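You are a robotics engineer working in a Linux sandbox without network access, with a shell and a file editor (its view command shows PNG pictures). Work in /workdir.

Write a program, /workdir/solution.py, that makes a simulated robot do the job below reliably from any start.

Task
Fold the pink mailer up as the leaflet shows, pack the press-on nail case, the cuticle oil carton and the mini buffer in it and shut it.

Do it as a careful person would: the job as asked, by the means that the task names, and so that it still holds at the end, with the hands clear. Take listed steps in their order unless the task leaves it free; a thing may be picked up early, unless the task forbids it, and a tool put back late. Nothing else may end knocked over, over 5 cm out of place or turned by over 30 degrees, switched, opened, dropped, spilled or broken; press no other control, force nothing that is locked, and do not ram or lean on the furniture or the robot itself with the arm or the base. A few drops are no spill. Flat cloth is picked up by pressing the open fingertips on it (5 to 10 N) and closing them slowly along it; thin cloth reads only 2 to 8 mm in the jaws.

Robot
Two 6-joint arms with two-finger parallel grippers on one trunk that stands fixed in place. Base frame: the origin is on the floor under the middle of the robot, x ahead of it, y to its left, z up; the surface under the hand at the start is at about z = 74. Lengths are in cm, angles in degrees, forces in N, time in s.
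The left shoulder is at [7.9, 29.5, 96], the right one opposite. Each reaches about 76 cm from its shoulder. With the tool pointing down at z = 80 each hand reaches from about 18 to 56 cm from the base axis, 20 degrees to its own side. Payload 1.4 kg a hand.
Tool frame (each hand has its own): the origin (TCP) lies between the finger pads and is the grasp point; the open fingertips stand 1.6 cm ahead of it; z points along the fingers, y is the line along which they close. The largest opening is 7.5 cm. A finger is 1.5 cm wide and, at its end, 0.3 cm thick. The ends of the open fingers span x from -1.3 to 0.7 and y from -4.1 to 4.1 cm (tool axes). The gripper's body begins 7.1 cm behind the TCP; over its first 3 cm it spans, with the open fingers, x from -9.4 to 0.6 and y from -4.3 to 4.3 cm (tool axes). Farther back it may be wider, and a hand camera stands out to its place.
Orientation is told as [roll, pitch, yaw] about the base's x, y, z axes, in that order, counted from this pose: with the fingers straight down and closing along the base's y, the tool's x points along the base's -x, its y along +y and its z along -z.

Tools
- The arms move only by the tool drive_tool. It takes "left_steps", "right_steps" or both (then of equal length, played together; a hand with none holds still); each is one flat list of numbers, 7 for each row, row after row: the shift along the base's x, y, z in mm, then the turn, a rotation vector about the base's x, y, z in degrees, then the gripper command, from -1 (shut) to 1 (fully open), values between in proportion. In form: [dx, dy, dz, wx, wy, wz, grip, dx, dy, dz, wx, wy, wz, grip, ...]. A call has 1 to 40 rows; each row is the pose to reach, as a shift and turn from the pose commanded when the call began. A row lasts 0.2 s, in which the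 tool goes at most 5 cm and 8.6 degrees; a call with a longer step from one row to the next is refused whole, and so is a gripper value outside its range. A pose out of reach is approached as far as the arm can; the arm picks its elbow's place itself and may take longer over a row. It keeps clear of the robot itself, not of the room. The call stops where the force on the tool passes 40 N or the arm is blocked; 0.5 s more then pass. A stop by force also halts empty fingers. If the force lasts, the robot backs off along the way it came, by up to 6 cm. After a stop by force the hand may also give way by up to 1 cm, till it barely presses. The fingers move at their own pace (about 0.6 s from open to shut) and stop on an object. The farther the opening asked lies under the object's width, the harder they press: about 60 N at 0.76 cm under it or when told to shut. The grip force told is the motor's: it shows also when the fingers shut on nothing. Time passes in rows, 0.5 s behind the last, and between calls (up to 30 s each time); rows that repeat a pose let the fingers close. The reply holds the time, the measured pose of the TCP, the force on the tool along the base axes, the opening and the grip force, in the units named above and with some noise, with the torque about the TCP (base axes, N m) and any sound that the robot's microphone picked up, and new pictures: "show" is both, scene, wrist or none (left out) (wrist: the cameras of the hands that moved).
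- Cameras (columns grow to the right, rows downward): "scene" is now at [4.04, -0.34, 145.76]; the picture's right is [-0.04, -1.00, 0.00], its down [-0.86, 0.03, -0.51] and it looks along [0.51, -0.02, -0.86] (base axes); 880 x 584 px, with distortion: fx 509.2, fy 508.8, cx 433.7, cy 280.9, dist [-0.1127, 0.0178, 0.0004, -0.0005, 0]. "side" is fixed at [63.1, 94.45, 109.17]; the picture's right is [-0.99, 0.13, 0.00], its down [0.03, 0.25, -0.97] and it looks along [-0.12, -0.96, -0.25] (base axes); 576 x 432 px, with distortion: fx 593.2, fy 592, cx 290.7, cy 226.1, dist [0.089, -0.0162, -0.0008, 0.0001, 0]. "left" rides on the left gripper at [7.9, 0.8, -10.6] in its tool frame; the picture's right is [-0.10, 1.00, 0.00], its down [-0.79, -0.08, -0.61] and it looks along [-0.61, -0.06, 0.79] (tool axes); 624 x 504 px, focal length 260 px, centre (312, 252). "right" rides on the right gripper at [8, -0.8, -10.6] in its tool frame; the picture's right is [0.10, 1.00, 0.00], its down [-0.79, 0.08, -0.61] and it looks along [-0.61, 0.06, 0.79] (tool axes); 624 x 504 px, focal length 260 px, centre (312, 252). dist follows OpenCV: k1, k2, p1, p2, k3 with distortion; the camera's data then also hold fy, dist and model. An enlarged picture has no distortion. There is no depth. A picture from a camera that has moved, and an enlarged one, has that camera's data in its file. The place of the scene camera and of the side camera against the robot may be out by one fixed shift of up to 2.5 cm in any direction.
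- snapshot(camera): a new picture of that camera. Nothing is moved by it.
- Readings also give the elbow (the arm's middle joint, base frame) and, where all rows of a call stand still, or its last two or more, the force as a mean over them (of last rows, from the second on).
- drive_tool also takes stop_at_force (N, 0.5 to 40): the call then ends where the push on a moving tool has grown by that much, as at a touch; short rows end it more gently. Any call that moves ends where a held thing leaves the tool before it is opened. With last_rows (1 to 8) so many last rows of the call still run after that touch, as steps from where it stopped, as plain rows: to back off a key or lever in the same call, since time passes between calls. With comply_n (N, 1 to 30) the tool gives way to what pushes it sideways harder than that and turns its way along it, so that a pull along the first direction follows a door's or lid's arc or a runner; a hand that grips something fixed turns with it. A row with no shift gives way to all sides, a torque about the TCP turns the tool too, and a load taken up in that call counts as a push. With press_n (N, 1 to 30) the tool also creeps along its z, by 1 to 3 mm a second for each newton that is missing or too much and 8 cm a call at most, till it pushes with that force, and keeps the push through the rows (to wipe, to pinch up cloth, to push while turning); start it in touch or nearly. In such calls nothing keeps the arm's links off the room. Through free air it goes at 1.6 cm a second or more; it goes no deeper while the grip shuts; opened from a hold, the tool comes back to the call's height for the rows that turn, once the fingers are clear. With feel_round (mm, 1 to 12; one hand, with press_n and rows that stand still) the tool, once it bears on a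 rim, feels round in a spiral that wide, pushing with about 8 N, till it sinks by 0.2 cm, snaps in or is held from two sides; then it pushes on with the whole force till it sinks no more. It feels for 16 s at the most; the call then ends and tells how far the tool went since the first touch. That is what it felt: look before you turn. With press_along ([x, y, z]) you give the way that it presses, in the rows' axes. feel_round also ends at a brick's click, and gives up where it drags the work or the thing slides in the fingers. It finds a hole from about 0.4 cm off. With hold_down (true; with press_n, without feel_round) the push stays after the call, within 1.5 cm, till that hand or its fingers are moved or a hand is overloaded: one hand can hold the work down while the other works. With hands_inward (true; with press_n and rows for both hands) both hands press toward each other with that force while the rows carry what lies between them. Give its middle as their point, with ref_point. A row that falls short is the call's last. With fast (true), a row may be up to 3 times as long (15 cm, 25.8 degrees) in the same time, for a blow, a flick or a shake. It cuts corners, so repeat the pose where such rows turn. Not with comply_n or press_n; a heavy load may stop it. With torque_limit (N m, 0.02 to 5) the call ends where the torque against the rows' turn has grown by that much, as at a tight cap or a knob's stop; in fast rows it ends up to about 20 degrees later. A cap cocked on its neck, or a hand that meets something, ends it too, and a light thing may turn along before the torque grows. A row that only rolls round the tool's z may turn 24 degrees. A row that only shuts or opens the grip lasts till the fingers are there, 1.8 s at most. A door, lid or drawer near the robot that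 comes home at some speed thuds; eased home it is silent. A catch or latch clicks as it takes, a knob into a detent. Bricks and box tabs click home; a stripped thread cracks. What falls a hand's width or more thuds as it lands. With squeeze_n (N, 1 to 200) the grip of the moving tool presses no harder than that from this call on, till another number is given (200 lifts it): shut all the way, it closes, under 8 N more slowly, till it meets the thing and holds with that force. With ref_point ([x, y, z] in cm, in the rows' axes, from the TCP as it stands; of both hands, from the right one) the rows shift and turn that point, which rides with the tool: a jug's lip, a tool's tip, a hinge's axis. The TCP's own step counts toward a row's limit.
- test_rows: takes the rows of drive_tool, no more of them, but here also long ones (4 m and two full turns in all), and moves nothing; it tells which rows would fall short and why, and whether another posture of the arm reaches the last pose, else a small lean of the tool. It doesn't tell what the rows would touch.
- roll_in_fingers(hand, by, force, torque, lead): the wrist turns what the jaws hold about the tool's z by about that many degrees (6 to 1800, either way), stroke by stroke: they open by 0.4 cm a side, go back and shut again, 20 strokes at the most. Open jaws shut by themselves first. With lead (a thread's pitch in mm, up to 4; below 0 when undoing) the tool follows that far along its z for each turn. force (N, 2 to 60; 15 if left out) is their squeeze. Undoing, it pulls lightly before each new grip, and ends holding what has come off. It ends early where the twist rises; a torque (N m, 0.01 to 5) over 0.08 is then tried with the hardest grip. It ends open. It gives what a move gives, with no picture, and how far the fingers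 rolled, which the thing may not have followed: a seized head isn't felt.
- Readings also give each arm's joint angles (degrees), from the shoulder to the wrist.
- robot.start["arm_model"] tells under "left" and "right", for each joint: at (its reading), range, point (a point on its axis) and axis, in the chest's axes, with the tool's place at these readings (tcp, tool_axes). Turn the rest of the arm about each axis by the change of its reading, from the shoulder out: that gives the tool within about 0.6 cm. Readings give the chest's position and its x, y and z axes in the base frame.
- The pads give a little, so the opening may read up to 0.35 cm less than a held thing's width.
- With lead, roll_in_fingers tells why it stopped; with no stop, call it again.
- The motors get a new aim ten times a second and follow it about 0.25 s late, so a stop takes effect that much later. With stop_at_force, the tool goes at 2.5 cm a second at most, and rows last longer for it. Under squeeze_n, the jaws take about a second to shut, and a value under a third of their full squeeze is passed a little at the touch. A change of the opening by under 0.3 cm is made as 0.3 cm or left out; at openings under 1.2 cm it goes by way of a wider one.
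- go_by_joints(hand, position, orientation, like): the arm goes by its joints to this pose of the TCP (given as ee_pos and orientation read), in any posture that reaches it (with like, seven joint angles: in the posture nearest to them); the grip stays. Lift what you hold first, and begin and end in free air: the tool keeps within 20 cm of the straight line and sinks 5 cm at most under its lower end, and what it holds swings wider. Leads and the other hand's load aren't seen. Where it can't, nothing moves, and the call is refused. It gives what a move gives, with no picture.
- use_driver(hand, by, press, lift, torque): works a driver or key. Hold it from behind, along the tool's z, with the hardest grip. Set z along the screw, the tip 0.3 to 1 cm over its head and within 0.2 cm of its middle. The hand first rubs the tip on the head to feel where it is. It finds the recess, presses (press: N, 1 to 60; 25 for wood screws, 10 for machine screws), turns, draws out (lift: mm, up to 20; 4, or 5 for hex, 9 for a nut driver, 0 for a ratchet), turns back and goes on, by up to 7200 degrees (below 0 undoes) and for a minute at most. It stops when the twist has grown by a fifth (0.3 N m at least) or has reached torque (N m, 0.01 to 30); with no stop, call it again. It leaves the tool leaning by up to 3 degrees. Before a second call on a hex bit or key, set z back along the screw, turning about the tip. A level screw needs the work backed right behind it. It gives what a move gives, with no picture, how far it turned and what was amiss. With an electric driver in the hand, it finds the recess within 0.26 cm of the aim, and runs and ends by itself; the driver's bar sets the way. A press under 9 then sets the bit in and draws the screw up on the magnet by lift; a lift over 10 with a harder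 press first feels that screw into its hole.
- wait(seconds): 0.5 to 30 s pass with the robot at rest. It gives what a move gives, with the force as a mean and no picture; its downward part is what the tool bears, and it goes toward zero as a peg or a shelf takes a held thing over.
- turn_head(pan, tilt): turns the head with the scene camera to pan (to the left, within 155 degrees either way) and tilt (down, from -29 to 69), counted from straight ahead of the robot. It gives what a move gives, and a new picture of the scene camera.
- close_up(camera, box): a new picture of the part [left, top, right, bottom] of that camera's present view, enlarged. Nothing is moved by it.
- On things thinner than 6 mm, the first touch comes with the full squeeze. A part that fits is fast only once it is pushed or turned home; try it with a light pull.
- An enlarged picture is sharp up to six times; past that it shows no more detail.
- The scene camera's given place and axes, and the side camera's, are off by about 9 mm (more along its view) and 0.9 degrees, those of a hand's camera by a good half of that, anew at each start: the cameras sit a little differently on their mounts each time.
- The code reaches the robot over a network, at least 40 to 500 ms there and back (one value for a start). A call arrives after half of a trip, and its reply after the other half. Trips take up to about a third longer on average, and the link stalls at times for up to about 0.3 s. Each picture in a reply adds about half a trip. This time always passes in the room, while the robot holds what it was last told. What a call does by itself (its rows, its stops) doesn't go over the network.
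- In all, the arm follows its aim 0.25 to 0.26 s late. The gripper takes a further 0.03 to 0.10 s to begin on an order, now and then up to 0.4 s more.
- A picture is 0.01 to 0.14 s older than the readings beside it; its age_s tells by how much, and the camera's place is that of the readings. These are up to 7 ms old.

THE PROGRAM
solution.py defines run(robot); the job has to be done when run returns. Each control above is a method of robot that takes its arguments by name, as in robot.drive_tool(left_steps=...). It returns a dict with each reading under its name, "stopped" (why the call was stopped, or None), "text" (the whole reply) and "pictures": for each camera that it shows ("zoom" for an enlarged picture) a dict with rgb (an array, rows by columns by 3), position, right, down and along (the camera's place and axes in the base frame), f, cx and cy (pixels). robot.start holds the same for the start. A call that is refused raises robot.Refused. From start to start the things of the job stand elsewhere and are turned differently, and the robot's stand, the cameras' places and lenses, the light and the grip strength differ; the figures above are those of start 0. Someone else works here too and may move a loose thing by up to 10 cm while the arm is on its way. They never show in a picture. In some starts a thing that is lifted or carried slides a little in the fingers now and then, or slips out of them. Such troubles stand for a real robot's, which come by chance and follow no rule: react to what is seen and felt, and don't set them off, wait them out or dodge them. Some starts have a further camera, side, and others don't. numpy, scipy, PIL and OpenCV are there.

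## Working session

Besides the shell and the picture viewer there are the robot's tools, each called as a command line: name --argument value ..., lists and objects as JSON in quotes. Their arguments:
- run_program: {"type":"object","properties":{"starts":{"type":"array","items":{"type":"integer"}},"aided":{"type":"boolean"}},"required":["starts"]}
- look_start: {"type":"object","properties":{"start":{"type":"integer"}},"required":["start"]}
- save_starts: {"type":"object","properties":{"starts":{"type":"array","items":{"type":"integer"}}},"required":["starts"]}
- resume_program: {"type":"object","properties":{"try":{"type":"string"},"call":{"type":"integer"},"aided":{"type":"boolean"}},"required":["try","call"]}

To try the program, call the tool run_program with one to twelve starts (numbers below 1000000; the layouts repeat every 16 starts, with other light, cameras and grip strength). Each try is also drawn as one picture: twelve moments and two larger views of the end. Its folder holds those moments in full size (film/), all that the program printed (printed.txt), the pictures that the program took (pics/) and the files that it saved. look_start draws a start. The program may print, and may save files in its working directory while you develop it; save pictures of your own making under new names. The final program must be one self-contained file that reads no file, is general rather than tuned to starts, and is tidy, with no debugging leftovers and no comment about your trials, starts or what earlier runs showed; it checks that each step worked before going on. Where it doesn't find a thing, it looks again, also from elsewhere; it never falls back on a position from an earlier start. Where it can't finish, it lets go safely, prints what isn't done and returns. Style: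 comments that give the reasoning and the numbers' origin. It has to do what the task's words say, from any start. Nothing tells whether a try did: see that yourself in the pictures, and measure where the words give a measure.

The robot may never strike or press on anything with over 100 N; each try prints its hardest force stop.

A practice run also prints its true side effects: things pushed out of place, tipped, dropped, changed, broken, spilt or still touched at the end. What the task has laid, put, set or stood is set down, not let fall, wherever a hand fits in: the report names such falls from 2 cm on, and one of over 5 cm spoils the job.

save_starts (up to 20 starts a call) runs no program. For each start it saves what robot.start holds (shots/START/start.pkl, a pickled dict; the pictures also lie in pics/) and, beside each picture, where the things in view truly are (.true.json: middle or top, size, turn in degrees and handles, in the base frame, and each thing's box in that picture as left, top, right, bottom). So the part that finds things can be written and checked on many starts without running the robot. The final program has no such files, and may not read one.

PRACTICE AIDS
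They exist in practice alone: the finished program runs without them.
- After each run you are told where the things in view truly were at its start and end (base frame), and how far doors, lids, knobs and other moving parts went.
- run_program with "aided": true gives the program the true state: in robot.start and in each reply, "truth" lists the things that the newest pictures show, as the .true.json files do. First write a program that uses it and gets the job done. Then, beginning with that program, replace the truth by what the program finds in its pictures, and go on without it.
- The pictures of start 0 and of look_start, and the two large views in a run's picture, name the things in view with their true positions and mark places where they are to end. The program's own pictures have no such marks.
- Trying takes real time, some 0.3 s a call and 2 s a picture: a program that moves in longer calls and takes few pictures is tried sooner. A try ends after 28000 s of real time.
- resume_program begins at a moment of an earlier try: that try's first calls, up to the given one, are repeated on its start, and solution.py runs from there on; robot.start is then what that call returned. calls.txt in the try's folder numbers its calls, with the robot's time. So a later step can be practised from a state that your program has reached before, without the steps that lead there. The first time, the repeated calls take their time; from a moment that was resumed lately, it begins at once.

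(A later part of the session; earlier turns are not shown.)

```bash
cd /workdir; cat src/h_ways.py
```

```text
# ---------------------------------------------------------------- ways to handle card

SWEEP_JAWS = 3.5
ROCK = 16
SLANTS = (0, -15, 15, -30, 30, -45, 45)
GRIP_OF_TABLE = 0.65  # friction of card on the table, from the force while dragging
# Places on the free edges for a finger, clear of the thumb notch and of the tabs.
EDGE = {'front': [(u, -12.2) for u in (-4, 4)],
        **{'inner' + side: [(s * 22.85, 0)] for side, s in SIGN.items()},
        **{'wing' + side: [(s * 14, 19)] for side, s in SIGN.items()}}


def press_on(spots, force=22, path=(), tray=None):
    """Shut fingertips stand on the mailer's base or in the tray, to hold it or to drag it along a path."""
    def steps(mailer, turn, spot):
        thing = tray or mailer
        R = thing.R @ turn
        p = thing.centre + spot @ thing.R[:, :2].T + (TRAY_FLOOR if tray else CARD) * UP - R[..., 2] * TIP + corner_drop(R)
        yield Step(p + (6 if tray else 4) * UP, R, 0, ZERO, mailer)
        yield Step(p + UP, R, 0, ZERO, mailer)
        yield Step(p, R, 0, -force * UP, mailer)
        for state, heading in zip(path, np.gradient([state.centre for state in path], axis=0) if path else ()):
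            yield Step(p + state.centre - path[0].centre, R, 0, force * (GRIP_OF_TABLE * unit(heading) - UP), mailer if tray else state)
    R, lean = leaning((0, 15, 30, 45) if tray else (0, 11, 22, 32))
    return Way(steps, (R, 0.7 * (lean / 32) ** 2), spots, ('table', TRAY) if tray else ('table',))


def rock_back():
    """Shut fingertips press on the raised lid. The mailer rocks about its back crease, and what lay flat leaves the table."""
    def steps(mailer, turn, spot):
        R, rocked = mailer.R @ turn, mailer.but(base=ROCK)
        offset = corner_drop(R) - R[..., 2] * TIP
        yield Step(mailer.on('lid', spot, CARD / 2) + offset + 3 * UP, R, 0, ZERO, mailer)
        yield Step(mailer.on('lid', spot, CARD / 2) + offset, R, 0, ZERO, mailer)
        yield Step(rocked.on('lid', spot, CARD / 2) + offset, R, 0, ZERO, rocked)
    R, lean = leaning((0, 11, 22, 32))
    return Way(steps, (R, lean / 100), [(0, 19), (0, 16.5)], ('lid',))


def flip_up(name, force):
    """The outer finger's pad slides against a flat edge, bears hard on it, and carries it up by friction."""
    def steps(mailer, turn, spot):
        R, out = mailer.R @ turn, mailer.crease(name)[1]
        offset = corner_drop(R) - fingertip(R, WIDE, out) - CARD / 2 * UP
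        p = mailer.on(name, spot) * (1, 1, 0) + (TABLE + CARD / 2) * UP + offset
        yield Step(p + out + 4 * UP, R, WIDE, ZERO, mailer)
        yield Step(p + out + 0.8 * UP, R, WIDE, ZERO, mailer)
        yield Step(p + out, R, WIDE, -5 * UP, mailer)
        yield Step(p, R, WIDE, -5 * UP - force * out, mailer)
        for angle, share in ((16, 1), (30, 1), (45, 0.8), (60, 0.4)):
            state = mailer.but(**{name: angle})
            yield Step(state.on(name, spot) + offset, R, WIDE, -share * force * out, state)
    # The least lean that keeps the inner finger off the card: the edge slips sooner with more.
    return Way(steps, turns(PANELS[name][2], (6.5,), (0, -12, 12, -24, 24, -34, 34), (0, 180)), EDGE[name], ('table', name))


def bearing(mailer, name, spot, R, depth, jaws):
    """Where the TCP is when the outer finger bears on a panel's outer face, so far in from its free edge.

    While the panel is flatter than the finger, it is the edge that lies on the finger.
    """
    edge, out = mailer.on(name, spot, -CARD / 2), mailer.crease(name)[1]
    along, face = mailer.across(name)
    finger = -R[..., 2]
    return edge - depth * np.where(dot(finger, face)[..., None] > 0, finger, along) - fingertip(R, jaws, out)


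def sweep_over(name, bend, length, rest):
    """The outer finger goes under a raised panel, leaning, and comes upright as it pushes the panel round its level crease.

    Upright, it keeps its height however the load makes the soft wrist lag.
    """
    def steps(mailer, turn, spot):
        rest, (crease, out, up) = mailer.angle[name], mailer.crease(name)
        jaws = SWEEP_JAWS if rest > 5 else WIDE
        mailer = mailer if rest > 5 else mailer.but(**{name: 17})
        width = dot(mailer.on(name, spot) - crease, mailer.across(name)[0])[..., None]

        def turned(angle):
            return rot(np.cross(up, out), np.interp(angle, (35, 80), (27, 0))) @ mailer.R @ turn
        R = turned(rest)
        bite = np.clip((mailer.on(name, spot)[..., 2:] - TABLE - 0.3 - corner_drop(R)[..., 2:]) / -R[..., 2:, 2], 0, 1.8)
        p, down = bearing(mailer, name, spot, R, bite, jaws), 4 * (bite < 1.8)
        yield Step(p + 2 * out + 4 * UP, R, jaws, ZERO, mailer)
        yield Step(p + 2 * out, R, jaws, -down * UP, mailer)
        yield Step(p + 0.1 * UP, R, jaws, -6 * out * (rest > 5), mailer)
        for angle in [a for a in (25, 45, 65, 85, 110, 132, 152) if mailer.angle[name] + 7 < a < bend - 10] + [bend]:
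            state, depth = mailer.but(**{name: angle}), np.interp(angle, (110, 132), (2, 1.4))
            along, face = state.across(name)
            # A flat edge stays on the finger by friction, which takes a push toward the crease.
            push = face * crease_torque(length, angle, rest) / (width - depth * (angle > 80)) - along * np.interp(angle, (35, 80), (6, 0))
            yield Step(bearing(state, name, spot, turned(angle), depth, SWEEP_JAWS), turned(angle), SWEEP_JAWS, push, state)
    # Under a low edge there is no room for a slanting fingertip.
    tilts, twists = ((0, -15, 15), (0, 180)) if rest < 20 else ((0, -18, 18, -32, 32), (0, 180, 20, -20, 160, 200))
    return Way(steps, turns(PANELS[name][2], (6, 15, -3), tilts, twists), EDGE[name], ('table', name))


def roll_over(side):
    """The inner finger carries a side flap up and over; the outer one comes down behind the outer wall and backs it."""
    outer, top, inner = (name + side for name in ('outer', 'top', 'inner'))

    def steps(mailer, turn, spot):
        out, mailer, rest = mailer.crease(outer)[1], mailer.but(back=90), (mailer.angle[outer], mailer.angle[top] + mailer.angle[inner])
        # Angles of the outer wall and of the two creases of its top together, as equally stiff creases share a push.
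        stages = np.clip([(6, 10), (25, 25), (45, 42), (68, 58), (84, 75), (88, 100), (90, 125), (90, 150)], np.minimum(rest, (90, 125)), None)
        for k, (wall, fold) in enumerate(np.unique(stages, axis=0)):
            state, slope = mailer.but(**{outer: wall, top: fold / 2, inner: fold / 2}), wall + fold
            R = rot(np.cross(UP, out), np.interp(slope, (50, 125), (34, 0))) @ mailer.R @ turn
            # It ends off the middle, so that the finger's heel is clear of the walls.
            v = np.interp(slope, (16, 160), (0, 2)) * turn[..., 1, :1]
            edge, (along, face) = state.on(inner, spot + v * (0, 1), -CARD / 2), state.across(inner)
            tip = edge - np.where(dot(R[..., 2], face)[..., None] < 0, -(2.0 if k == 0 else 2.8) * R[..., 2] - 0.6 * out, 1.9 * along - 0.15 * out)
            jaws = 0 if slope < 130 else min(WIDE, dot(state.crease(top)[0] - state.on(inner, (SIGN[side] * 21, 0)), out) + np.interp(fold, (100, 150), (3, 0.6)))
            p = tip - fingertip(R, jaws, -out)
            if k == 0:
                start = p + (2.5 * out if slope < 110 else 1.5 * UP)
                yield Step(start + 4 * UP, R, jaws, ZERO, mailer)
                yield Step(start, R, jaws, ZERO, mailer)
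            yield Step(p, R, jaws, face * crease_torque(11, fold / 2) / 4.2 * (fold < 120), state)
        # The tabs only reach their slots when the fingers squeeze close to them.
        state = mailer.but(**{outer: 90, top: 90, inner: 90})
        yield Step(state.on(outer, (SIGN[side] * 11.3, 0) + v * (0, 1), 0.35) - TIP * R[..., 2], R, 2.6, ZERO, state)
    return Way(steps, turns(PANELS[outer][2], (0,), (0, -15, 15, -28, 28), (0, 180)), EDGE[inner], ('table', outer, top, inner, 'fear' + side, 'bear' + side))


def swing_in(name, bend):
    """Shut fingers reach down beside an upright ear and push it round its crease."""
    (s, _), (_, t) = PANELS[name][2], PANELS[PANELS[name][0]][2]

    def steps(mailer, turn, spot):
        R, rest = mailer.R @ turn, mailer.angle[name]
        for k, angle in enumerate(np.linspace(rest - 18, bend, 3 + int((bend - rest) / 20))):
            state = mailer.but(**{name: angle})
            p, face = state.on(name, spot) - TIP * R[..., 2], state.across(name)[1]
            # The fingers widen upward, so it may be the ear's top edge that meets them first.
            outside, over = state.beside(name, p[..., None, :] + BALLS[:FINGER_BALLS, :3] @ np.swapaxes(R, -1, -2))
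            p = p - face * np.where(outside < 0, over + BALLS[:FINGER_BALLS, 3] + CARD / 2, 0).max(-1)[..., None]
            if k == 0:
                yield Step(p + 5 * UP, R, 0, ZERO, mailer)
            yield Step(p, R, 0, crease_torque(5.65, max(angle, rest), rest) / 3.8 * face, state if k else mailer)
    R, lean = leaning((0, 12, 24, 36, 48))
    heel = atan2(t * R[:, 1, 0], -s * R[:, 0, 0])
    keep = np.abs(heel + 15) < 80
    spots = [(s * 12.8, 19.3)] if 'wing' in name else [(s * 13.5, t * 8.9), (s * 14, t * 9.4)]
    return Way(steps, (R[keep], (lean / 40 + np.abs(heel + 15) / 120)[keep]), spots, (name,))


def pinch(mailer, name, turn, spot):
    """The pose of a hand whose fingertips reach to a spot of a panel; turn is given in the panel's frame."""
    R = mailer.frame(name)[0] @ turn
    return mailer.on(name, spot, 0.35 * name.startswith('outer')) - TIP * R[..., 2], R


def in_plane(out, slants):
    """Tool axes, in a panel's frame, that come over its edge on one side and close on its faces, and their cost."""
    out = vec(*out, 0)
    slant, side = vec(list(product(slants, (1, -1)))).T
    return spin(np.outer(slant, UP)) @ axes(-out + 0 * side[:, None], np.outer(side, np.cross(UP, out))), np.abs(slant) / 100


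def take_wall(name, spots, path=()):
    """An upright wall is pinched from above, to keep it and the mailer in place or to slide them along a path."""
    def steps(mailer, turn, spot):
        p, R = pinch(mailer, name, turn, spot)
        yield Step(p - 6 * R[..., 2], R, 3, ZERO, mailer)
        yield Step(p, R, 3, ZERO, mailer)
        yield Step(p, R, 0, ZERO, mailer)
        for state in path:
            state = mailer.moved(state.centre, state.yaw)
            yield Step(*pinch(state, name, turn, spot), 0, -2 * UP, state)
    layers = [layer + name[-1] for layer in ('top', 'inner', 'fear', 'bear') if name.startswith('outer')]
    return Way(steps, in_plane(PANELS[name][2], SLANTS), spots, layers, name)


def take_ear(side):
    """A back ear is pinched and drawn down onto the base, which sets the back wall upright and holds the mailer."""
    name = 'bear' + side

    def steps(mailer, turn, spot):
        p, R = pinch(mailer, name, turn, spot)
        yield Step(p - 5 * R[..., 2], R, 2.6, ZERO, mailer)
        yield Step(p, R, 2.6, ZERO, mailer)
        for k in (0, 0.5, 1):
            state = mailer.but(**{n: (1 - k) * mailer.angle[n] + k * 90 for n in ('back', name)})
            yield Step(*pinch(state, name, turn, spot), 0, -10 * k * UP, state)
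    return Way(steps, in_plane((0, 1), range(-42, 43, 6)), [(SIGN[side] * u, 8.3) for u in (13, 13.6)], ('fear' + side,), name)


def carry(name, out, slants, spots, goals, askew=0):
    """A panel is pinched and taken through goals, each a few angles of the creases that it hangs on."""
    def steps(mailer, turn, spot):
        before, mailer = mailer, mailer.but(**{name: mailer.angle[name] + askew})
        p, R = pinch(mailer, name, turn, spot)
        yield Step(p - 5.5 * R[..., 2], R, 4.5 + abs(askew) / 10, ZERO, before)
        yield Step(p, R, 4.5 + abs(askew) / 10, ZERO, before)
        yield Step(p, R, 0, ZERO, mailer)
        for goal in goals:
            for k in (1 / 3, 1 / 2, 1):
                mailer = mailer.but(**{n: (1 - k) * mailer.angle[n] + k * a for n, a in goal.items()})
                yield Step(*pinch(mailer, name, turn, spot), 0, ZERO, mailer)
    return Way(steps, in_plane(out, slants), spots, pinched=name)


def hem(name):
    """Open jaws slide over a rim of the lid. One finger lays the flap over, and then they squeeze the fold flat."""
    out = vec(PANELS[name][2])

    def steps(mailer, turn, spot):
        R, rest = mailer.frame('lid')[0] @ turn, mailer.angle[name]
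        for away, over, jaws, flap in ((4.8, 0.5, 5, rest), (2.3, 0.5, 5, rest), (-1, 0.5, 5, 112), (-1.7, 1.2, 3.6, 122), (-3, 1.2, 3.2, 137),
                                       (-3.1, 0.3, 0, 172), (-2.7, 2.7, WIDE, 96), (3.3, 2.7, WIDE, 96)):
            push = -5 * mailer.crease(name)[1] * (away < 0 < jaws < WIDE)
            yield Step(mailer.on('lid', spot + away * out, over) - TIP * R[..., 2], R, jaws, push, mailer.but(**{name: flap}))
    spots = [(u, 23.6) for u in (-3, 0, 3)] if name == 'tuck' else [(8.73 * out[0], 18.5)]
    return Way(steps, in_plane(out, SLANTS), spots, (name, 'lid'))


def press_top(side, force):
    """Shut fingertips stand on a finished side wall."""
    def steps(mailer, turn, spot):
        R = mailer.R @ turn
        p = mailer.on('base', spot, 6.3 + CARD / 2) - R[..., 2] * TIP + corner_drop(R)
        yield Step(p + 3 * UP, R, 0, ZERO, mailer)
        yield Step(p + UP, R, 0, ZERO, mailer)
        yield Step(p, R, 0, -force * UP, mailer)
    return Way(steps, turns((SIGN[side], 0), (0, 15), (0, -15, 15, -30, 30), range(0, 360, 30)), [(SIGN[side] * 9.47, 0)],
               [layer + side for layer in ('outer', 'top', 'inner', 'fear', 'bear', 'wing')])


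def astride(state, turn, lean, jaws, depth, force):
    """Jaws astride the ridge between lid and tuck flap, with the rear fingertip on the lid so far from that ridge."""
    R = rot(-state.u, lean) @ state.R @ turn
    return Step(state.on('lid', (0, 23.6 - depth), -CARD / 2) - fingertip(R, jaws, state.v), R, jaws, force * state.across('lid')[1], state)


def tuck_in():
    """One finger lowers the lid, and the other keeps the tuck flap bent so that it passes inside the front wall."""
    def steps(mailer, turn, spot):
        rest = mailer.angle['lid']
        for k, lid in enumerate(np.linspace(rest, max(rest, 45), 5)):
            lean, tuck = np.interp(lid, (-30, 45), (42, 0)), mailer.angle['tuck'] + 3 * k
            # By the law of sines, both fingertips touch at this depth.
            scale = 4.4 / cos(lid + lean)
            step = astride(mailer.but(lid=lid, tuck=tuck), turn, lean, scale * sin(tuck) + CARD, scale * sin(tuck + lid + lean - 90), min(k, 2))
            if k == 0:
                yield step._replace(p=step.p - 6 * step.R[..., 2])
                yield step._replace(p=step.p - 2 * step.R[..., 2])
            yield step
        # From here on the fingertips stick where they are: the jaws' opening sets the flap, and the tool turns with the lid.
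        on_flap, on_lid = np.reshape(spot, (-1, 2))[0]
        along, across = on_lid + on_flap * cos(122), on_flap * sin(122)
        for lid in (48, 56, 63, 69):
            yield astride(mailer.but(lid=lid, tuck=126), turn, 90 - lid - atan2(across, along), np.hypot(along, across) + CARD, on_lid, 3)
        for lid, lean, force in ((76, -16, 3), (82, -5, 4), (91, 6, 8)):
            yield astride(mailer.but(lid=lid, tuck=178 - lid), turn, lean, on_lid + 0.6, on_lid, force)
    return Way(steps, turns((0, 1), (0,), (0, -15, 15, -28, 28), (0, 180)), [(4.4, 5.2)], ('tuck', 'lid', 'front'))


def z_fold(bend, wing, lid):
    """The right wing, pinched, carries the lid's crease round the back wall's arc while the lid keeps its slope.

    A pinch slips at about 0.8 N m, so it is as near to that crease as the wing's shape allows.
    """
    def steps(mailer, turn, spot):
        p, R = pinch(mailer, 'wingR', turn, spot)
        yield Step(p - 5.5 * R[..., 2], R, 3.5, ZERO, mailer)
        yield Step(p, R, 3.5, ZERO, mailer)
        rest, first = mailer.angle['back'], mailer.angle['back'] + mailer.angle['lid']
        for back in np.linspace(rest, bend, 8):
            slope = np.interp(back, (rest, bend), (first, lid))
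            state = mailer.but(back=back, lid=slope - back, wingR=np.interp(back, (rest, rest + 30), (mailer.angle['wingR'], wing)))
            force = (crease_torque(19, back, rest) + crease_torque(17.5, max(back - slope, 0))) / 6.3
            yield Step(*pinch(state, 'wingR', turn, spot), 0, force * state.across('back')[1], state)
    return Way(steps, in_plane((1, 0), SLANTS), [(9.9, 15)], ('lid', 'table'), 'wingR', abs(wing - 92) / 60 + abs(lid - 40) / 60)


def pick_and_put(thing, goals=()):
    """Goods are taken by their long sides and set down at one of the goals, each a place and a turn in the mailer."""
    width, wide = thing.size[1], min(WIDE, thing.size[1] + 2.8)

    def steps(mailer, turn, spot):
        def pose(centre, Q, lean, jaws):
            R = Q @ spin(lean[..., None] * vec(1, 0, 0)) @ turn
            return centre + (0.25 + np.abs(R[..., 2:, 1]) * jaws / 2) * UP + corner_drop(R) - TIP * R[..., 2], R
        p, R = pose(thing.centre, thing.R, spot[..., 0], wide)
        yield Step(p + 7 * UP, R, wide, ZERO, mailer)
        yield Step(p + 2.5 * UP, R, wide, ZERO, mailer)
        yield Step(p, R, wide, ZERO, mailer)
        yield Step(*pose(thing.centre, thing.R, spot[..., 0], width), width, ZERO, mailer)
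        if goals:
            p, R = pose(mailer.on('base', spot[..., 2:4], CARD / 2), mailer.R @ spin(spot[..., 4:] * UP), spot[..., 1], width)
            yield Step(p + 7.7 * UP, R, width, ZERO, mailer)
            yield Step(p + 3 * UP, R, width + 0.9, ZERO, mailer)
            yield Step(p, R, width + 0.9, ZERO, mailer)
    # Jaws that lean across the thing still have to meet both its sides: one may be 0.9 cm higher than the other.
    most = atan2(0.9, width)
    spots = vec([(a, b, *goal) for a, b, goal in product((0, -most, most), (0, -8, 8), goals or [()])])
    turned = turns((0, 1), (0,), (0, -15, 15, -30, 30), (0, 180))
    cost = np.tile(np.abs(spots[:, 0]) / most * 0.7 + np.abs(spots[:, 1]) / 50, len(turned[0]))
    return Way(steps, turned, spots, ('table', TRAY, thing.name), cost=cost)


HANDLES = {'wingR': [(10.6, 18.5)], 'wingL': [(-10.6, 18.5)], 'front': [(u, -8.6) for u in (-6.5, -4, 4, 6.5)]}
ON_LID = {side: press_on(list(product(s * vec(-5, -1, 3), (10, 15, 19)))) for side, s in SIGN.items()}
BY_BACK = press_on(list(product((0, 2, 4, 6), (-2,))))
BY_FRONT = press_on(list(product((-3, 0, 3), (0, 2.5))), 17)
AT_SIDE = {side: take_wall('outer' + side, [(s * 12.6, v) for v in (-2, 0, 2)]) for side, s in SIGN.items()}
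AT_FRONT = take_wall('front', HANDLES['front'])
AT_EAR = {side: take_ear(side) for side in SIGN}
Z_FOLDS = [z_fold(140, wing, lid) for wing in (94, 80) for lid in (24, 38)]
BEND_TUCK = carry('tuck', (0, 1), SLANTS, [(u, 25.6) for u in (-4, 0, 4)], [{'lid': -85, 'tuck': 140}, {'lid': -55, 'tuck': 78}], 25)


# ---------------------------------------------------------------- where to work

def apart(mailer, pose):
    """How far the mailer is from a pose; 4 degrees count as a centimetre."""
    return norm(np.r_[mailer.centre[:2] - pose[:2], wrap(mailer.yaw - pose[2]) / 4])


def handles(mailer):
    """The panels by which the mailer can be slid and turned."""
    return ['front'] if mailer.angle['front'] > 55 else [name for name in ('wingR', 'wingL') if mailer.angle[name] > 55]


def best_stand(space, mailer, home, works):
    """A score and a pose near home with room for all works; each is the angles that it starts from, its ways and its holds."""
    def score(state, bonus, floor):
        bonus, room = bonus - 0.035 * apart(state, home), enough
        for k, (angles, ways, holds) in enumerate(works):
            if room + bonus > floor:
                plan = choose(space, state.but(**angles), ways, holds)
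                room = min(room, plan.room if plan else -2)
                if room + bonus <= floor:
                    works.insert(0, works.pop(k))
        return room + bonus - 2 * (room < 0.2)
    works, enough = list(works), 0.9
    best = score(mailer, 0.4, -np.inf), mailer
    yaws = home[2] + np.arange(-40, 41, 10) if handles(mailer) else [mailer.yaw]
    states = [mailer.moved(vec(home[:2]) + shift, yaw) for shift in product(range(-12, 13, 3), repeat=2) for yaw in yaws]
    free = (state for state in sorted(states, key=lambda state: apart(state, home)) if space.standing_room(state) > 1)
    for state in islice(free, 80):
        best = max(best, (score(state, 0, best[0]), state), key=lambda pair: pair[0])
    return best


def plan_slide(space, mailer, goal):
    """The grip that slides the mailer toward a goal, or as far as one grip reaches, on a curve that touches nothing."""
    def curve(x, y, hurry):
        k = np.linspace(0, 1, 9)
        bulge, turn = 4 * k * (1 - k), wrap(goal.yaw - mailer.yaw)
        return list(map(mailer.moved, mailer.centre + np.outer(k, goal.centre - mailer.centre) + np.outer(bulge, (x, y, 0)), mailer.yaw + (k + hurry * bulge) * turn))

    def merit(shape):
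        return sum(min(space.standing_room(state), 1.5) for state in curve(*shape)[1:-1]) - norm(shape) / 10
    path = curve(*max(product((0, -3, 3, -7, 7), (0, -3, 3, -7, 7), (0, -.25, .25)), key=merit))
    for n in (9, 7, 5, 3):
        ways = [take_wall(name, HANDLES[name], path[:n]) for name in handles(mailer)]
        plan = choose(space, mailer, ways or [press_on(list(product((-5, 0, 5), (-3, 3, 9))), 12, path[:n])], [])
        if plan and plan.room > 0.4:
            return plan
    raise Failed('no hand can slide the mailer to where there is room')
```

```bash
cd /workdir; cat src/i_bench.py src/j_fold.py
```

```text
# ---------------------------------------------------------------- keeping track

GAZES = ((-3, 60), (-25, 62), (22, 58), (-3, 45))  # pan and tilt; the first shows all that the hands can reach


class Eyes:
    """The head's camera tells where things are. A hand's camera tells where that hand is among them."""

    def __init__(self, robot):
        self.rig, self.space = Rig(robot), Space()
        self.hands = self.rig.hands
        self.mailer = self.wood = self.gaze = self.head = None
        self.head_turn, self.head_shift = np.eye(3), np.zeros(3)

    def balls(self, name, pad=0.0):
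        hand = self.hands[name]
        X, r, _ = body(name, *hand.pose, hand.opening)
        return X, r + pad

    def head_view(self, around=None, gaze=None):
        """The whole scene in a direction, or a close-up around some points."""
        if around is None:
            picture = self.rig.picture('scene') if gaze == self.gaze else self.rig.call('turn_head', pan=gaze[0], tilt=gaze[1])['pictures']['scene']
        else:
            px, size = project(self.head, around), self.head['rgb'].shape[1::-1]
            box = *np.clip(px.min(0) - 30, 0, np.subtract(size, 60)), *np.clip(px.max(0) + 30, 60, size)
            picture = self.rig.call('close_up', camera='scene', box=[int(a) for a in box])['pictures']['zoom']
        view = View(picture, None, [ball for name in HANDS for ball in zip(*self.balls(name, 1.0))])
        view.turn, view.shift = self.head_turn, self.head_shift
        plate = [(CHEST[1][0] + 1.5, y, CHEST[1][2]) for y in range(-45, 46, 5)] + [(0, y, CHEST[1][2]) for y in (45, -45)]
        cv2.fillPoly(view.blind, [np.int32(project(view.camera, vec(plate)))], 1)
        if around is None:
            self.gaze, self.head = gaze, view.camera
        return view

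    def hand_view(self, name):
        hand, picture = self.hands[name], self.rig.picture(name)
        p, R = hand.raw
        if hand.opening > 6 and len(hand.mounts) < 7:
            hand.mounts += [d for d in [mount_error(picture, p, R, hand.opening)] if d is not None]
        place = picture['position'] + R @ np.median(hand.mounts or [np.zeros(3)], 0)
        picture = {**picture, 'position': hand.pose[0] + hand.turn @ (place - p),
                   **{k: hand.turn @ picture[k] for k in ('right', 'down', 'along')}}
        own = list(zip(*self.balls(name, 0.45)))[:len(BALLS) - 4]
        own += [(hand.pose[0] + hand.pose[1] @ point + UP, 1.8) for point in self.space.loads.get(name, ())]
        return View(picture, hand.pose[0], own + list(zip(*self.balls(OTHER[name], 1.3))))

    def search(self, thing, view=None):
        """Find a thing near its last place or anywhere, turning the head if need be. Gives it and the view."""
        for gaze in GAZES:
            view = view or self.head_view(gaze=gaze)
            self.wood = self.wood or wood_colour(view)
            for radius, turn in ((13, 36), (42, 180)):
                found, score = find(view, self.wood, thing, radius, turn)
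                if score > (0.3 if thing.name == CASE else 0.45) + 0.2 * (turn < 180):
                    return found, view
            view = None
        raise Failed(f'the {thing.name} is not to be seen')

    def take_stock(self, **creases):
        """Find mailer, tray and table afresh. The head's camera is put where, on average, it agrees with the hands."""
        fixes = np.vstack([hand.fixes for hand in self.hands.values()])
        offset = fixes.sum(0) / max(len(fixes), 1) * (1, 1, 0, 0, 0, 0)
        self.head_shift = self.head_shift - offset[:3]
        for hand in self.hands.values():
            hand.fixes, hand.shift = hand.fixes - offset, hand.shift - offset[:3]
        mailer, view = self.search(self.mailer or Mailer((45, -5), 0))
        if self.mailer is None:
            # The flat blank's size and shape tell the camera's height and tilt.
            mailer = fit(view, mailer, turn=0.6, shift=1.5, place=9, yaw=9)[0]
            self.head_turn, self.head_shift = view.turn, view.shift
        else:
            close = self.head_view(mailer.rims())
            bent = {**{name: 3 for name, angle in mailer.angle.items() if angle and not name.startswith('top')}, **creases}
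            mailer = fit(close, mailer, place=1, yaw=3, **bent)[0]
            for name, spread in creases.items():
                mailer = scan([close], mailer, name, spread)
            mailer = fit(close, mailer, place=0.3, yaw=1, reach=1, **dict.fromkeys(bent, 3))[0]
        self.mailer, tray = mailer.settled(), self.search(self.space.things.get(TRAY) or Thing(TRAY, vec(55, 5, TABLE), 0), view)[0]
        self.space.things[TRAY], self.space.table = tray, self.space.table or Table(view, self.wood, mailer, tray)
        self.space.table.map.middle -= offset[:3]

    def register(self, name, view, **creases):
        """Fit a hand's view to the mailer. If that takes more than a hand is ever off, the mailer has been moved."""
        known = sum(len(hand.fixes) for hand in self.hands.values()) > 0
        mailer, found = fit(view, self.mailer, turn=2.5, shift=0.7, **creases) if known else (None, 0)
        if found < 0.7:
            view.turn, view.shift = np.eye(3), np.zeros(3)
            seen = find(view, wood_colour(view), self.mailer, 6, 12)[0]
            view.turn = rot(UP, self.mailer.yaw - seen.yaw)
            view.shift = self.mailer.centre - view.pivot - view.turn @ (seen.centre - view.pivot)
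            mailer, found = fit(view, self.mailer, turn=2.5, shift=0.7, **creases)
        if found < 0.5 or norm(self.hands[name].shift + view.shift) > (3.5 if len(self.hands[name].fixes) > 4 else 5.5):
            raise Failed(f'the {name} hand does not see the mailer where it was')
        return mailer

    def look(self, name, **creases):
        """Put a hand's pose right by what its camera shows of the mailer, and the creases that it is to work on."""
        view = self.hand_view(name)
        self.mailer = self.register(name, view, **creases).settled()
        self.hands[name].put_right(view.shift, view.turn)

    def measure(self, name, **creases):
        """See with two cameras what has become of the creases that a hand has worked on."""
        head, view = self.head_view(self.mailer.rims()), self.hand_view(name)
        mailer, found = fit(head, self.mailer, place=0.7, yaw=2.5, **creases)
        if found > 0.6:
            self.mailer = self.mailer.moved(mailer.centre, mailer.yaw)
        mailer = self.register(name, view, **creases)
        for crease, spread in creases.items():
            mailer = scan([head, view], mailer, crease, spread)
        self.mailer = fit(view, mailer, turn=1, shift=0.3, reach=1, **dict.fromkeys(creases, 3))[0].settled()
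        self.hands[name].put_right(view.shift, view.turn)


class Bench(Eyes):
    """Both hands at the mailer: getting about, holding it, and sliding it to where they can work on it."""

    held = None

    def travel(self, name, p, R, jaws=None):
        """Go to a pose through free air. With no jaws given, the grip stays as it is."""
        hand = self.hands[name]
        if norm(p - hand.aim[0]) > 15 or norm(rotvec(R @ hand.aim[1].T)) > 45:
            hand.expect(R)
        self.space.skew[name], slim = hand.turn, None if jaws is None else min(jaws, hand.jaws)
        for _ in range(2):
            poses, room = self.space.route(name, hand.aim, (p, R), hand.opening if slim is None else slim, self.mailer, self.balls(OTHER[name]))
            if room > -0.3:
                self.rig.move(name, [Step(*pose, slim) for pose in poses] + [Step(jaws=jaws)], stride=3.5)
                hand.check_aim()
                return
            if not self.held or self.held.hand == name:
                self.park(OTHER[name])
        raise Failed(f'the {name} hand found no free way')

    def park(self, name):
        hand = self.hands[name]
        if norm(hand.aim[0] - PARKED[name][0]) > 6:
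            if self.mailer:
                poses, _ = self.space.route(name, hand.aim, PARKED[name], hand.jaws, self.mailer, self.balls(OTHER[name]))
            else:
                poses = zip(*fk(name, np.linspace(hand.joints, ik(name, *PARKED[name])[0], 12)))
            self.rig.move(name, [Step(*pose) for pose in poses] + [Step(jaws=WIDE)], stride=3.5, squeeze_n=200)
            hand.check_aim()

    def survey(self, **creases):
        self.let_go()
        for name in sorted(HANDS, key=lambda name: -self.hands[name].pose[0][2]):
            self.park(name)
        self.take_stock(**creases)

    def approach(self, plan):
        """Bring a hand to the first step of a plan. Its jaws stay open until its camera's mount is known."""
        step = plan.steps(self.mailer)[0]
        self.travel(plan.hand, step.p, step.R, WIDE if len(self.hands[plan.hand].mounts) < 3 else step.jaws)

    def touch_down(self, name, over, pressing):
        """Meet a surface at 2 cm a second, for a faster touch is a blow, and then press."""
        self.rig.move(name, [over])
        self.rig.move(name, [pressing._replace(push=-6 * UP)], stride=0.4)
        self.rig.move(name, [pressing], stride=0.8)

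    def feel(self, name, level, most):
        """A fingertip that presses on something tells its own height better than the camera does."""
        hand = self.hands[name]
        p, R = hand.pose
        error = level - (p + fingertip(R, hand.opening, -UP) - corner_drop(R))[2]
        hand.shift = hand.shift + np.clip(error, -most, most) * UP
        return error

    def grip(self, plan, name):
        """Close on a panel. Gives the rest of the plan's steps for the spot and the turn at which the jaws did close."""
        rig, hand, steps = self.rig, self.hands[plan.hand], plan.steps(self.mailer)
        rig.move(hand.name, steps[:2], stride=1.5)
        rig.settle(hand.name, steps[1])
        rig.go(hand.name, jaws=0)
        (p, R), (Q, t) = hand.pose, steps[2].mailer.frame(name)
        if norm(p - steps[1].p) > 2:
            raise Failed('the jaws did not get over the card')
        return list(plan.way.steps(self.mailer, Q.T @ R, ((p + TIP * R[:, 2] - t) @ Q)[:2]))[2:]

    def hold(self, plan, look=True):
        self.approach(plan)
        if not plan.way.pinched:
            if look:
                self.look(plan.hand)
            steps = plan.steps(self.mailer)
            self.touch_down(plan.hand, *steps[1:3])
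            self.rig.move(plan.hand, steps[3:], stride=1.5)
        else:
            self.look(plan.hand, **{plan.way.pinched: 4})
            steps = self.grip(plan, plan.way.pinched)
            self.rig.move(plan.hand, steps[1:], stride=1.0)
        self.held, self.mailer = plan, steps[-1].mailer

    def let_go(self):
        if self.held:
            name, pinched, self.held = self.held.hand, self.held.way.pinched, None
            p, R = self.hands[name].pose
            if pinched:
                self.rig.move(name, [Step(p, R), Step(jaws=3)], rest=3)
                self.rig.go(name, p - 6 * R[:, 2])
            else:
                self.rig.move(name, [Step(p + 0.5 * UP, R), Step(p + 4 * UP)])

    def back_off(self):
        """Whatever the hands were about: ease the push, open the jaws, and draw the fingers out along their length."""
        holder, self.held, self.space.loads = self.held and self.held.hand, None, {}
        for name in sorted(HANDS, key=lambda name: name == holder):
            hand = self.hands[name]
            if self.mailer and hand.pose[0][2] < TABLE + 26:
                # Bent card springs back and takes the soft hand along, so the aim follows it twice.
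                for step in (lambda p, R: Step(), Step, Step, lambda p, R: Step(jaws=max(hand.opening + 1, 3), push=hand.push),
                             lambda p, R: Step(p - 7 * R[:, 2]), lambda p, R: Step(p + 3 * UP)):
                    with suppress(Failed):
                        self.rig.move(name, [step(*hand.pose)], stride=1.2, rest=2)

    def plan(self, ways, holds):
        plan = choose(self.space, self.mailer, ways, holds, self.held)
        if not plan or plan.room < 0:
            raise Failed('the hands have no room')
        return plan

    def prepare(self, ways, holds):
        """Choose how to do a piece of work, hold the mailer for it, and bring the working hand over its start."""
        plan = self.plan(ways, holds)
        old, new = self.held, plan.hold
        if not (old and new and (old.way, old.i, old.hand) == (new.way, new.i, new.hand)):
            self.let_go()
            self.park(plan.hand if new else OTHER[plan.hand])
            if new:
                self.hold(new)
        self.approach(plan)
        return plan

    def stand(self, home, works):
        """Slide the mailer to a place near home where the hands have room for these works, unless it is at one."""
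        for _ in range(4):
            goal = best_stand(self.space, self.mailer, home, works)[1]
            if goal is self.mailer:
                return
            plan = plan_slide(self.space, self.mailer, goal)
            self.let_go()
            self.park(OTHER[plan.hand])
            self.hold(plan)
            self.survey()


# ---------------------------------------------------------------- folding

class Folder(Bench):
    """Bending the creases. Each method ends by measuring what it has bent."""

    def bent(self, state, *names):
        """Expect the creases to spring back from the angles that they have in a state."""
        rests = {name: np.sign(state.angle[name]) * springs_back_to(abs(state.angle[name])) for name in names}
        self.mailer = self.mailer.but(**{name: max(rest, self.mailer.angle[name], key=abs) for name, rest in rests.items()})

    def flip(self, name, holds, force):
        plan = self.prepare([flip_up(name, force)], holds)
        rig, hand, out = self.rig, plan.hand, self.mailer.crease(name)[1]
        self.look(hand)
        rig.move(hand, plan.steps(self.mailer)[1:2])
        self.look(hand)
        steps = plan.steps(self.mailer)
        rig.settle(hand, steps[1], tries=1)
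        rig.go(OTHER[hand], push=-20 * UP + 0.5 * force * out)
        rig.move(hand, steps[2:], stride=0.35)
        rig.move(hand, [Step(steps[-1].p + 4 * out), Step(steps[0].p + out + 2 * UP)])
        rig.go(OTHER[hand], push=-20 * UP)
        self.bent(steps[-2].mailer, name)
        self.measure(hand, **{name: 10})

    def beside_edge(self, plan):
        """Stand a finger on the table, or at the height of a raised edge, just outside that edge."""
        steps = plan.steps(self.mailer)
        self.rig.move(plan.hand, [steps[0], Step(steps[1].p + 0.8 * UP)])
        self.rig.move(plan.hand, steps[1:2], stride=0.35)
        if steps[1].push.any():
            self.feel(plan.hand, TABLE, 0.6)
            self.rig.move(plan.hand, [Step(steps[1].p + 0.1 * UP)])
        return steps

    def get_under(self, way, holds):
        """One hand rocks the mailer back, the other puts a finger under a flat panel, and the first holds the base."""
        rig, plan = self.rig, self.plan([way], holds)
        hand, other, start = plan.hand, plan.hold.hand, plan.steps(self.mailer)[2]
        rock = alone(self.space, self.mailer, rock_back(), other, body(hand, start.p, start.R, WIDE)[:2], plan.hold.steps(self.mailer)[0].R)
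        self.let_go()
        self.park(hand)
        self.approach(rock)
        self.look(other, back=5, lid=8)
        self.approach(plan)
        self.look(hand)
        steps, rocking = self.beside_edge(plan), rock.steps(self.mailer)
        rig.move(other, rocking[:1])
        rig.move(other, rocking[1:], stride=0.5)
        rig.settle(other, rocking[-1])
        rig.move(hand, steps[2:3], stride=0.7)
        rig.settle(hand, steps[2])
        rig.move(other, rocking[1::-1], stride=0.7)
        self.hold(plan.hold, look=False)
        return plan, steps

    def sweep(self, way, name, holds):
        if self.mailer.angle[name] > 5:
            plan = self.prepare([way], holds)
            self.look(plan.hand, **{name: 5})
            steps = self.beside_edge(plan)
        else:
            plan, steps = self.get_under(way, holds)
        rig, hand = self.rig, plan.hand
        rig.go(OTHER[hand], push=-17 * UP + 4 * self.mailer.crease(name)[1])
        rig.move(hand, steps[2:3], stride=0.35, rest=2)
        reached = rig.follow(hand, steps[2:])
        self.bent(reached, name)
        # Back the way it came, until the panel has stopped following.
        back = [Step(step.p, step.R) for step in steps[-2:1:-1] if self.mailer.angle[name] - 30 < step.mailer.angle[name] <= reached.angle[name]]
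        rig.move(hand, back)
        rig.go(hand, self.hands[hand].aim[0] + 3 * self.mailer.across(name)[0] + 2 * UP)
        rig.go(OTHER[hand], push=-17 * UP)
        self.measure(hand, **{name: 26})

    def back_wall(self):
        plan = self.prepare(Z_FOLDS, [BY_BACK])
        rig, hand = self.rig, plan.hand
        self.look(hand, wingR=6)
        steps = self.grip(plan, 'wingR')
        rig.go(OTHER[hand], push=-21 * UP + 5 * self.mailer.v)
        reached = rig.follow(hand, steps, pace=1.6, most=6)
        self.bent(reached, 'back', 'lid')
        (Q, t), (held, at) = self.mailer.frame('wingR'), steps[-1].mailer.frame('wingR')
        p, R = t + Q @ held.T @ (steps[-1].p - at), Q @ held.T @ steps[-1].R
        back = [step._replace(push=ZERO) for step in steps[::-1] if self.mailer.angle['back'] < step.mailer.angle['back'] < reached.angle['back']]
        rig.move(hand, back + [Step(p, R)], stride=1.5)
        rig.go(hand, jaws=3.5)
        rig.go(hand, p - 6 * R[:, 2])
        rig.go(OTHER[hand], push=-17 * UP)

    def swing(self, name, bend):
        plan = self.prepare([swing_in(name, bend)], [AT_FRONT])
        rig, hand, wall = self.rig, plan.hand, PANELS[name][0]
        self.look(hand, **{name: 6, wall: 4})
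        steps = plan.steps(self.mailer)
        rig.move(hand, steps[:2], stride=1.5)
        reached = rig.follow(hand, steps[1:], pace=1.8, most=2)
        self.bent(reached, name)
        back = [Step(step.p) for step in steps[-2:1:-1] if self.mailer.angle[name] - 30 < step.mailer.angle[name] <= reached.angle[name]]
        rig.move(hand, back, stride=1.5)
        rig.go(hand, self.hands[hand].aim[0] + 5 * UP, stride=1.5)
        self.measure(hand, **{name: 24})

    def tilt_for(self, plan, side):
        """The holding hand tilts the mailer by 8 degrees, so that the other can put its finger under the side flap."""
        rig, step = self.rig, plan.steps(self.mailer)[2]
        (p, R), Q, pivot = self.hands[plan.hold.hand].aim, rot(-SIGN[side] * self.mailer.v, 8), self.mailer.at(-SIGN[side] * 9.82, 0)
        rig.go(plan.hold.hand, pivot + Q @ (p - pivot), Q @ R, push=-5 * UP, stride=1)
        rig.move(plan.hand, [step], stride=0.7)
        rig.settle(plan.hand, step)
        rig.go(plan.hold.hand, p, R, push=-10 * UP, stride=0.7)

    def side_wall(self, side, holds):
        plan = self.prepare([roll_over(side)], holds)
        rig, hand, creases = self.rig, plan.hand, [name + side for name in ('outer', 'top', 'inner')]
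        self.look(hand)
        steps = plan.steps(self.mailer)
        rig.move(hand, steps[:2], stride=1.2)
        if self.mailer.angle[creases[0]] < 10:
            self.tilt_for(plan, side)
        half = max(len(steps) - 5, 2)
        if half > 2:
            self.bent(rig.follow(hand, steps[2:half + 1], pace=2), *creases)
        self.bent(rig.follow(hand, steps[half:-1], pace=2, most=3), *creases)
        rig.move(hand, steps[-1:], stride=0.4)
        rig.settle(hand, steps[-1])
        rig.go(hand, jaws=0, rest=3)
        if self.hands[hand].opening > 2 * CARD:
            self.mailer = self.mailer.but(**dict.fromkeys(creases + ['front', 'back', 'fear' + side, 'bear' + side], 90))
        # Under the full squeeze the inner wall can't slide down into its slots.
        rig.go(hand, squeeze_n=10, rest=2)
        rig.go(hand, push=-14 * UP, stride=1)
        rig.move(hand, steps[-1:], squeeze_n=200, rest=2)
        rig.go(hand, steps[-1].p - 7 * steps[-1].R[:, 2])

    def press_tabs(self, side, force):
        plan = self.prepare([press_top(side, force)], [])
        self.look(plan.hand)
        steps = plan.steps(self.mailer)
        self.rig.move(plan.hand, steps[1:2])
        self.rig.settle(plan.hand, steps[1], within=0.12)
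        self.touch_down(plan.hand, Step(), steps[2]._replace(p=self.hands[plan.hand].aim[0] - UP))
        self.rig.move(plan.hand, steps[1::-1])

    def bend_tuck(self):
        plan = self.prepare([BEND_TUCK], [AT_FRONT])
        rig, hand = self.rig, plan.hand
        self.look(hand, lid=8, tuck=8)
        steps = self.grip(plan, 'tuck')
        self.mailer = self.mailer.but(tuck=max(55, self.mailer.angle['tuck']))
        for step in steps[1:]:
            rig.move(hand, [step], stride=1.2)
        rig.go(hand, jaws=4.5, rest=2)
        rig.go(hand, steps[-1].p - 6 * steps[-1].R[:, 2])
        self.measure(hand, lid=8, tuck=15)

    def hem(self, name):
        plan = self.prepare([hem(name)], [AT_FRONT])
        rig, hand = self.rig, plan.hand
        self.look(hand, **{'lid': 6, name: 6})
        steps = plan.steps(self.mailer)
        rig.move(hand, steps[:2])
        rig.settle(hand, steps[1])
        rig.follow(hand, steps[1:-3], pace=1.5, most=3)
        rig.go(hand, jaws=0, rest=3)
        self.bent(steps[-3].mailer, name)
        # The flap springs up between the fingers and would wedge in jaws that are not wide open.
        rig.move(hand, steps[-2:-1], stride=0.8, rest=2)
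        rig.move(hand, steps[-1:])
        self.measure(hand, **{'lid': 8, name: 12})

    def shut(self):
        plan = self.prepare([tuck_in()], [])
        rig, hand = self.rig, self.hands[plan.hand]
        self.look(hand.name, lid=8, tuck=8)
        steps = plan.steps(self.mailer)
        rig.move(hand.name, steps[:2], stride=1)
        rig.settle(hand.name, steps[1])
        rig.move(hand.name, steps[2:7], stride=0.8)
        rest, self.mailer = self.mailer, steps[6].mailer
        self.look(hand.name, lid=8, tuck=10)
        tuck, slope = self.mailer.angle['tuck'], np.degrees(np.arccos(abs(hand.pose[1][:, 1] @ self.mailer.across('lid')[0])))
        spot = (hand.opening - CARD) * sin(vec(slope, tuck - slope)) / sin(tuck)
        self.mailer = rest.but(lid=42)
        for step in list(plan.way.steps(self.mailer, plan.way.turn[plan.i], spot))[7:]:
            rig.move(hand.name, [step], stride=0.8)
        # The flap only catches behind the front wall under a firm push.
        for force in (15, 26):
            rig.go(hand.name, push=-force * UP, stride=0.8)
        p, R = hand.pose
        rig.move(hand.name, [Step(p, R), Step(p + 11 * UP)], stride=0.7)
```

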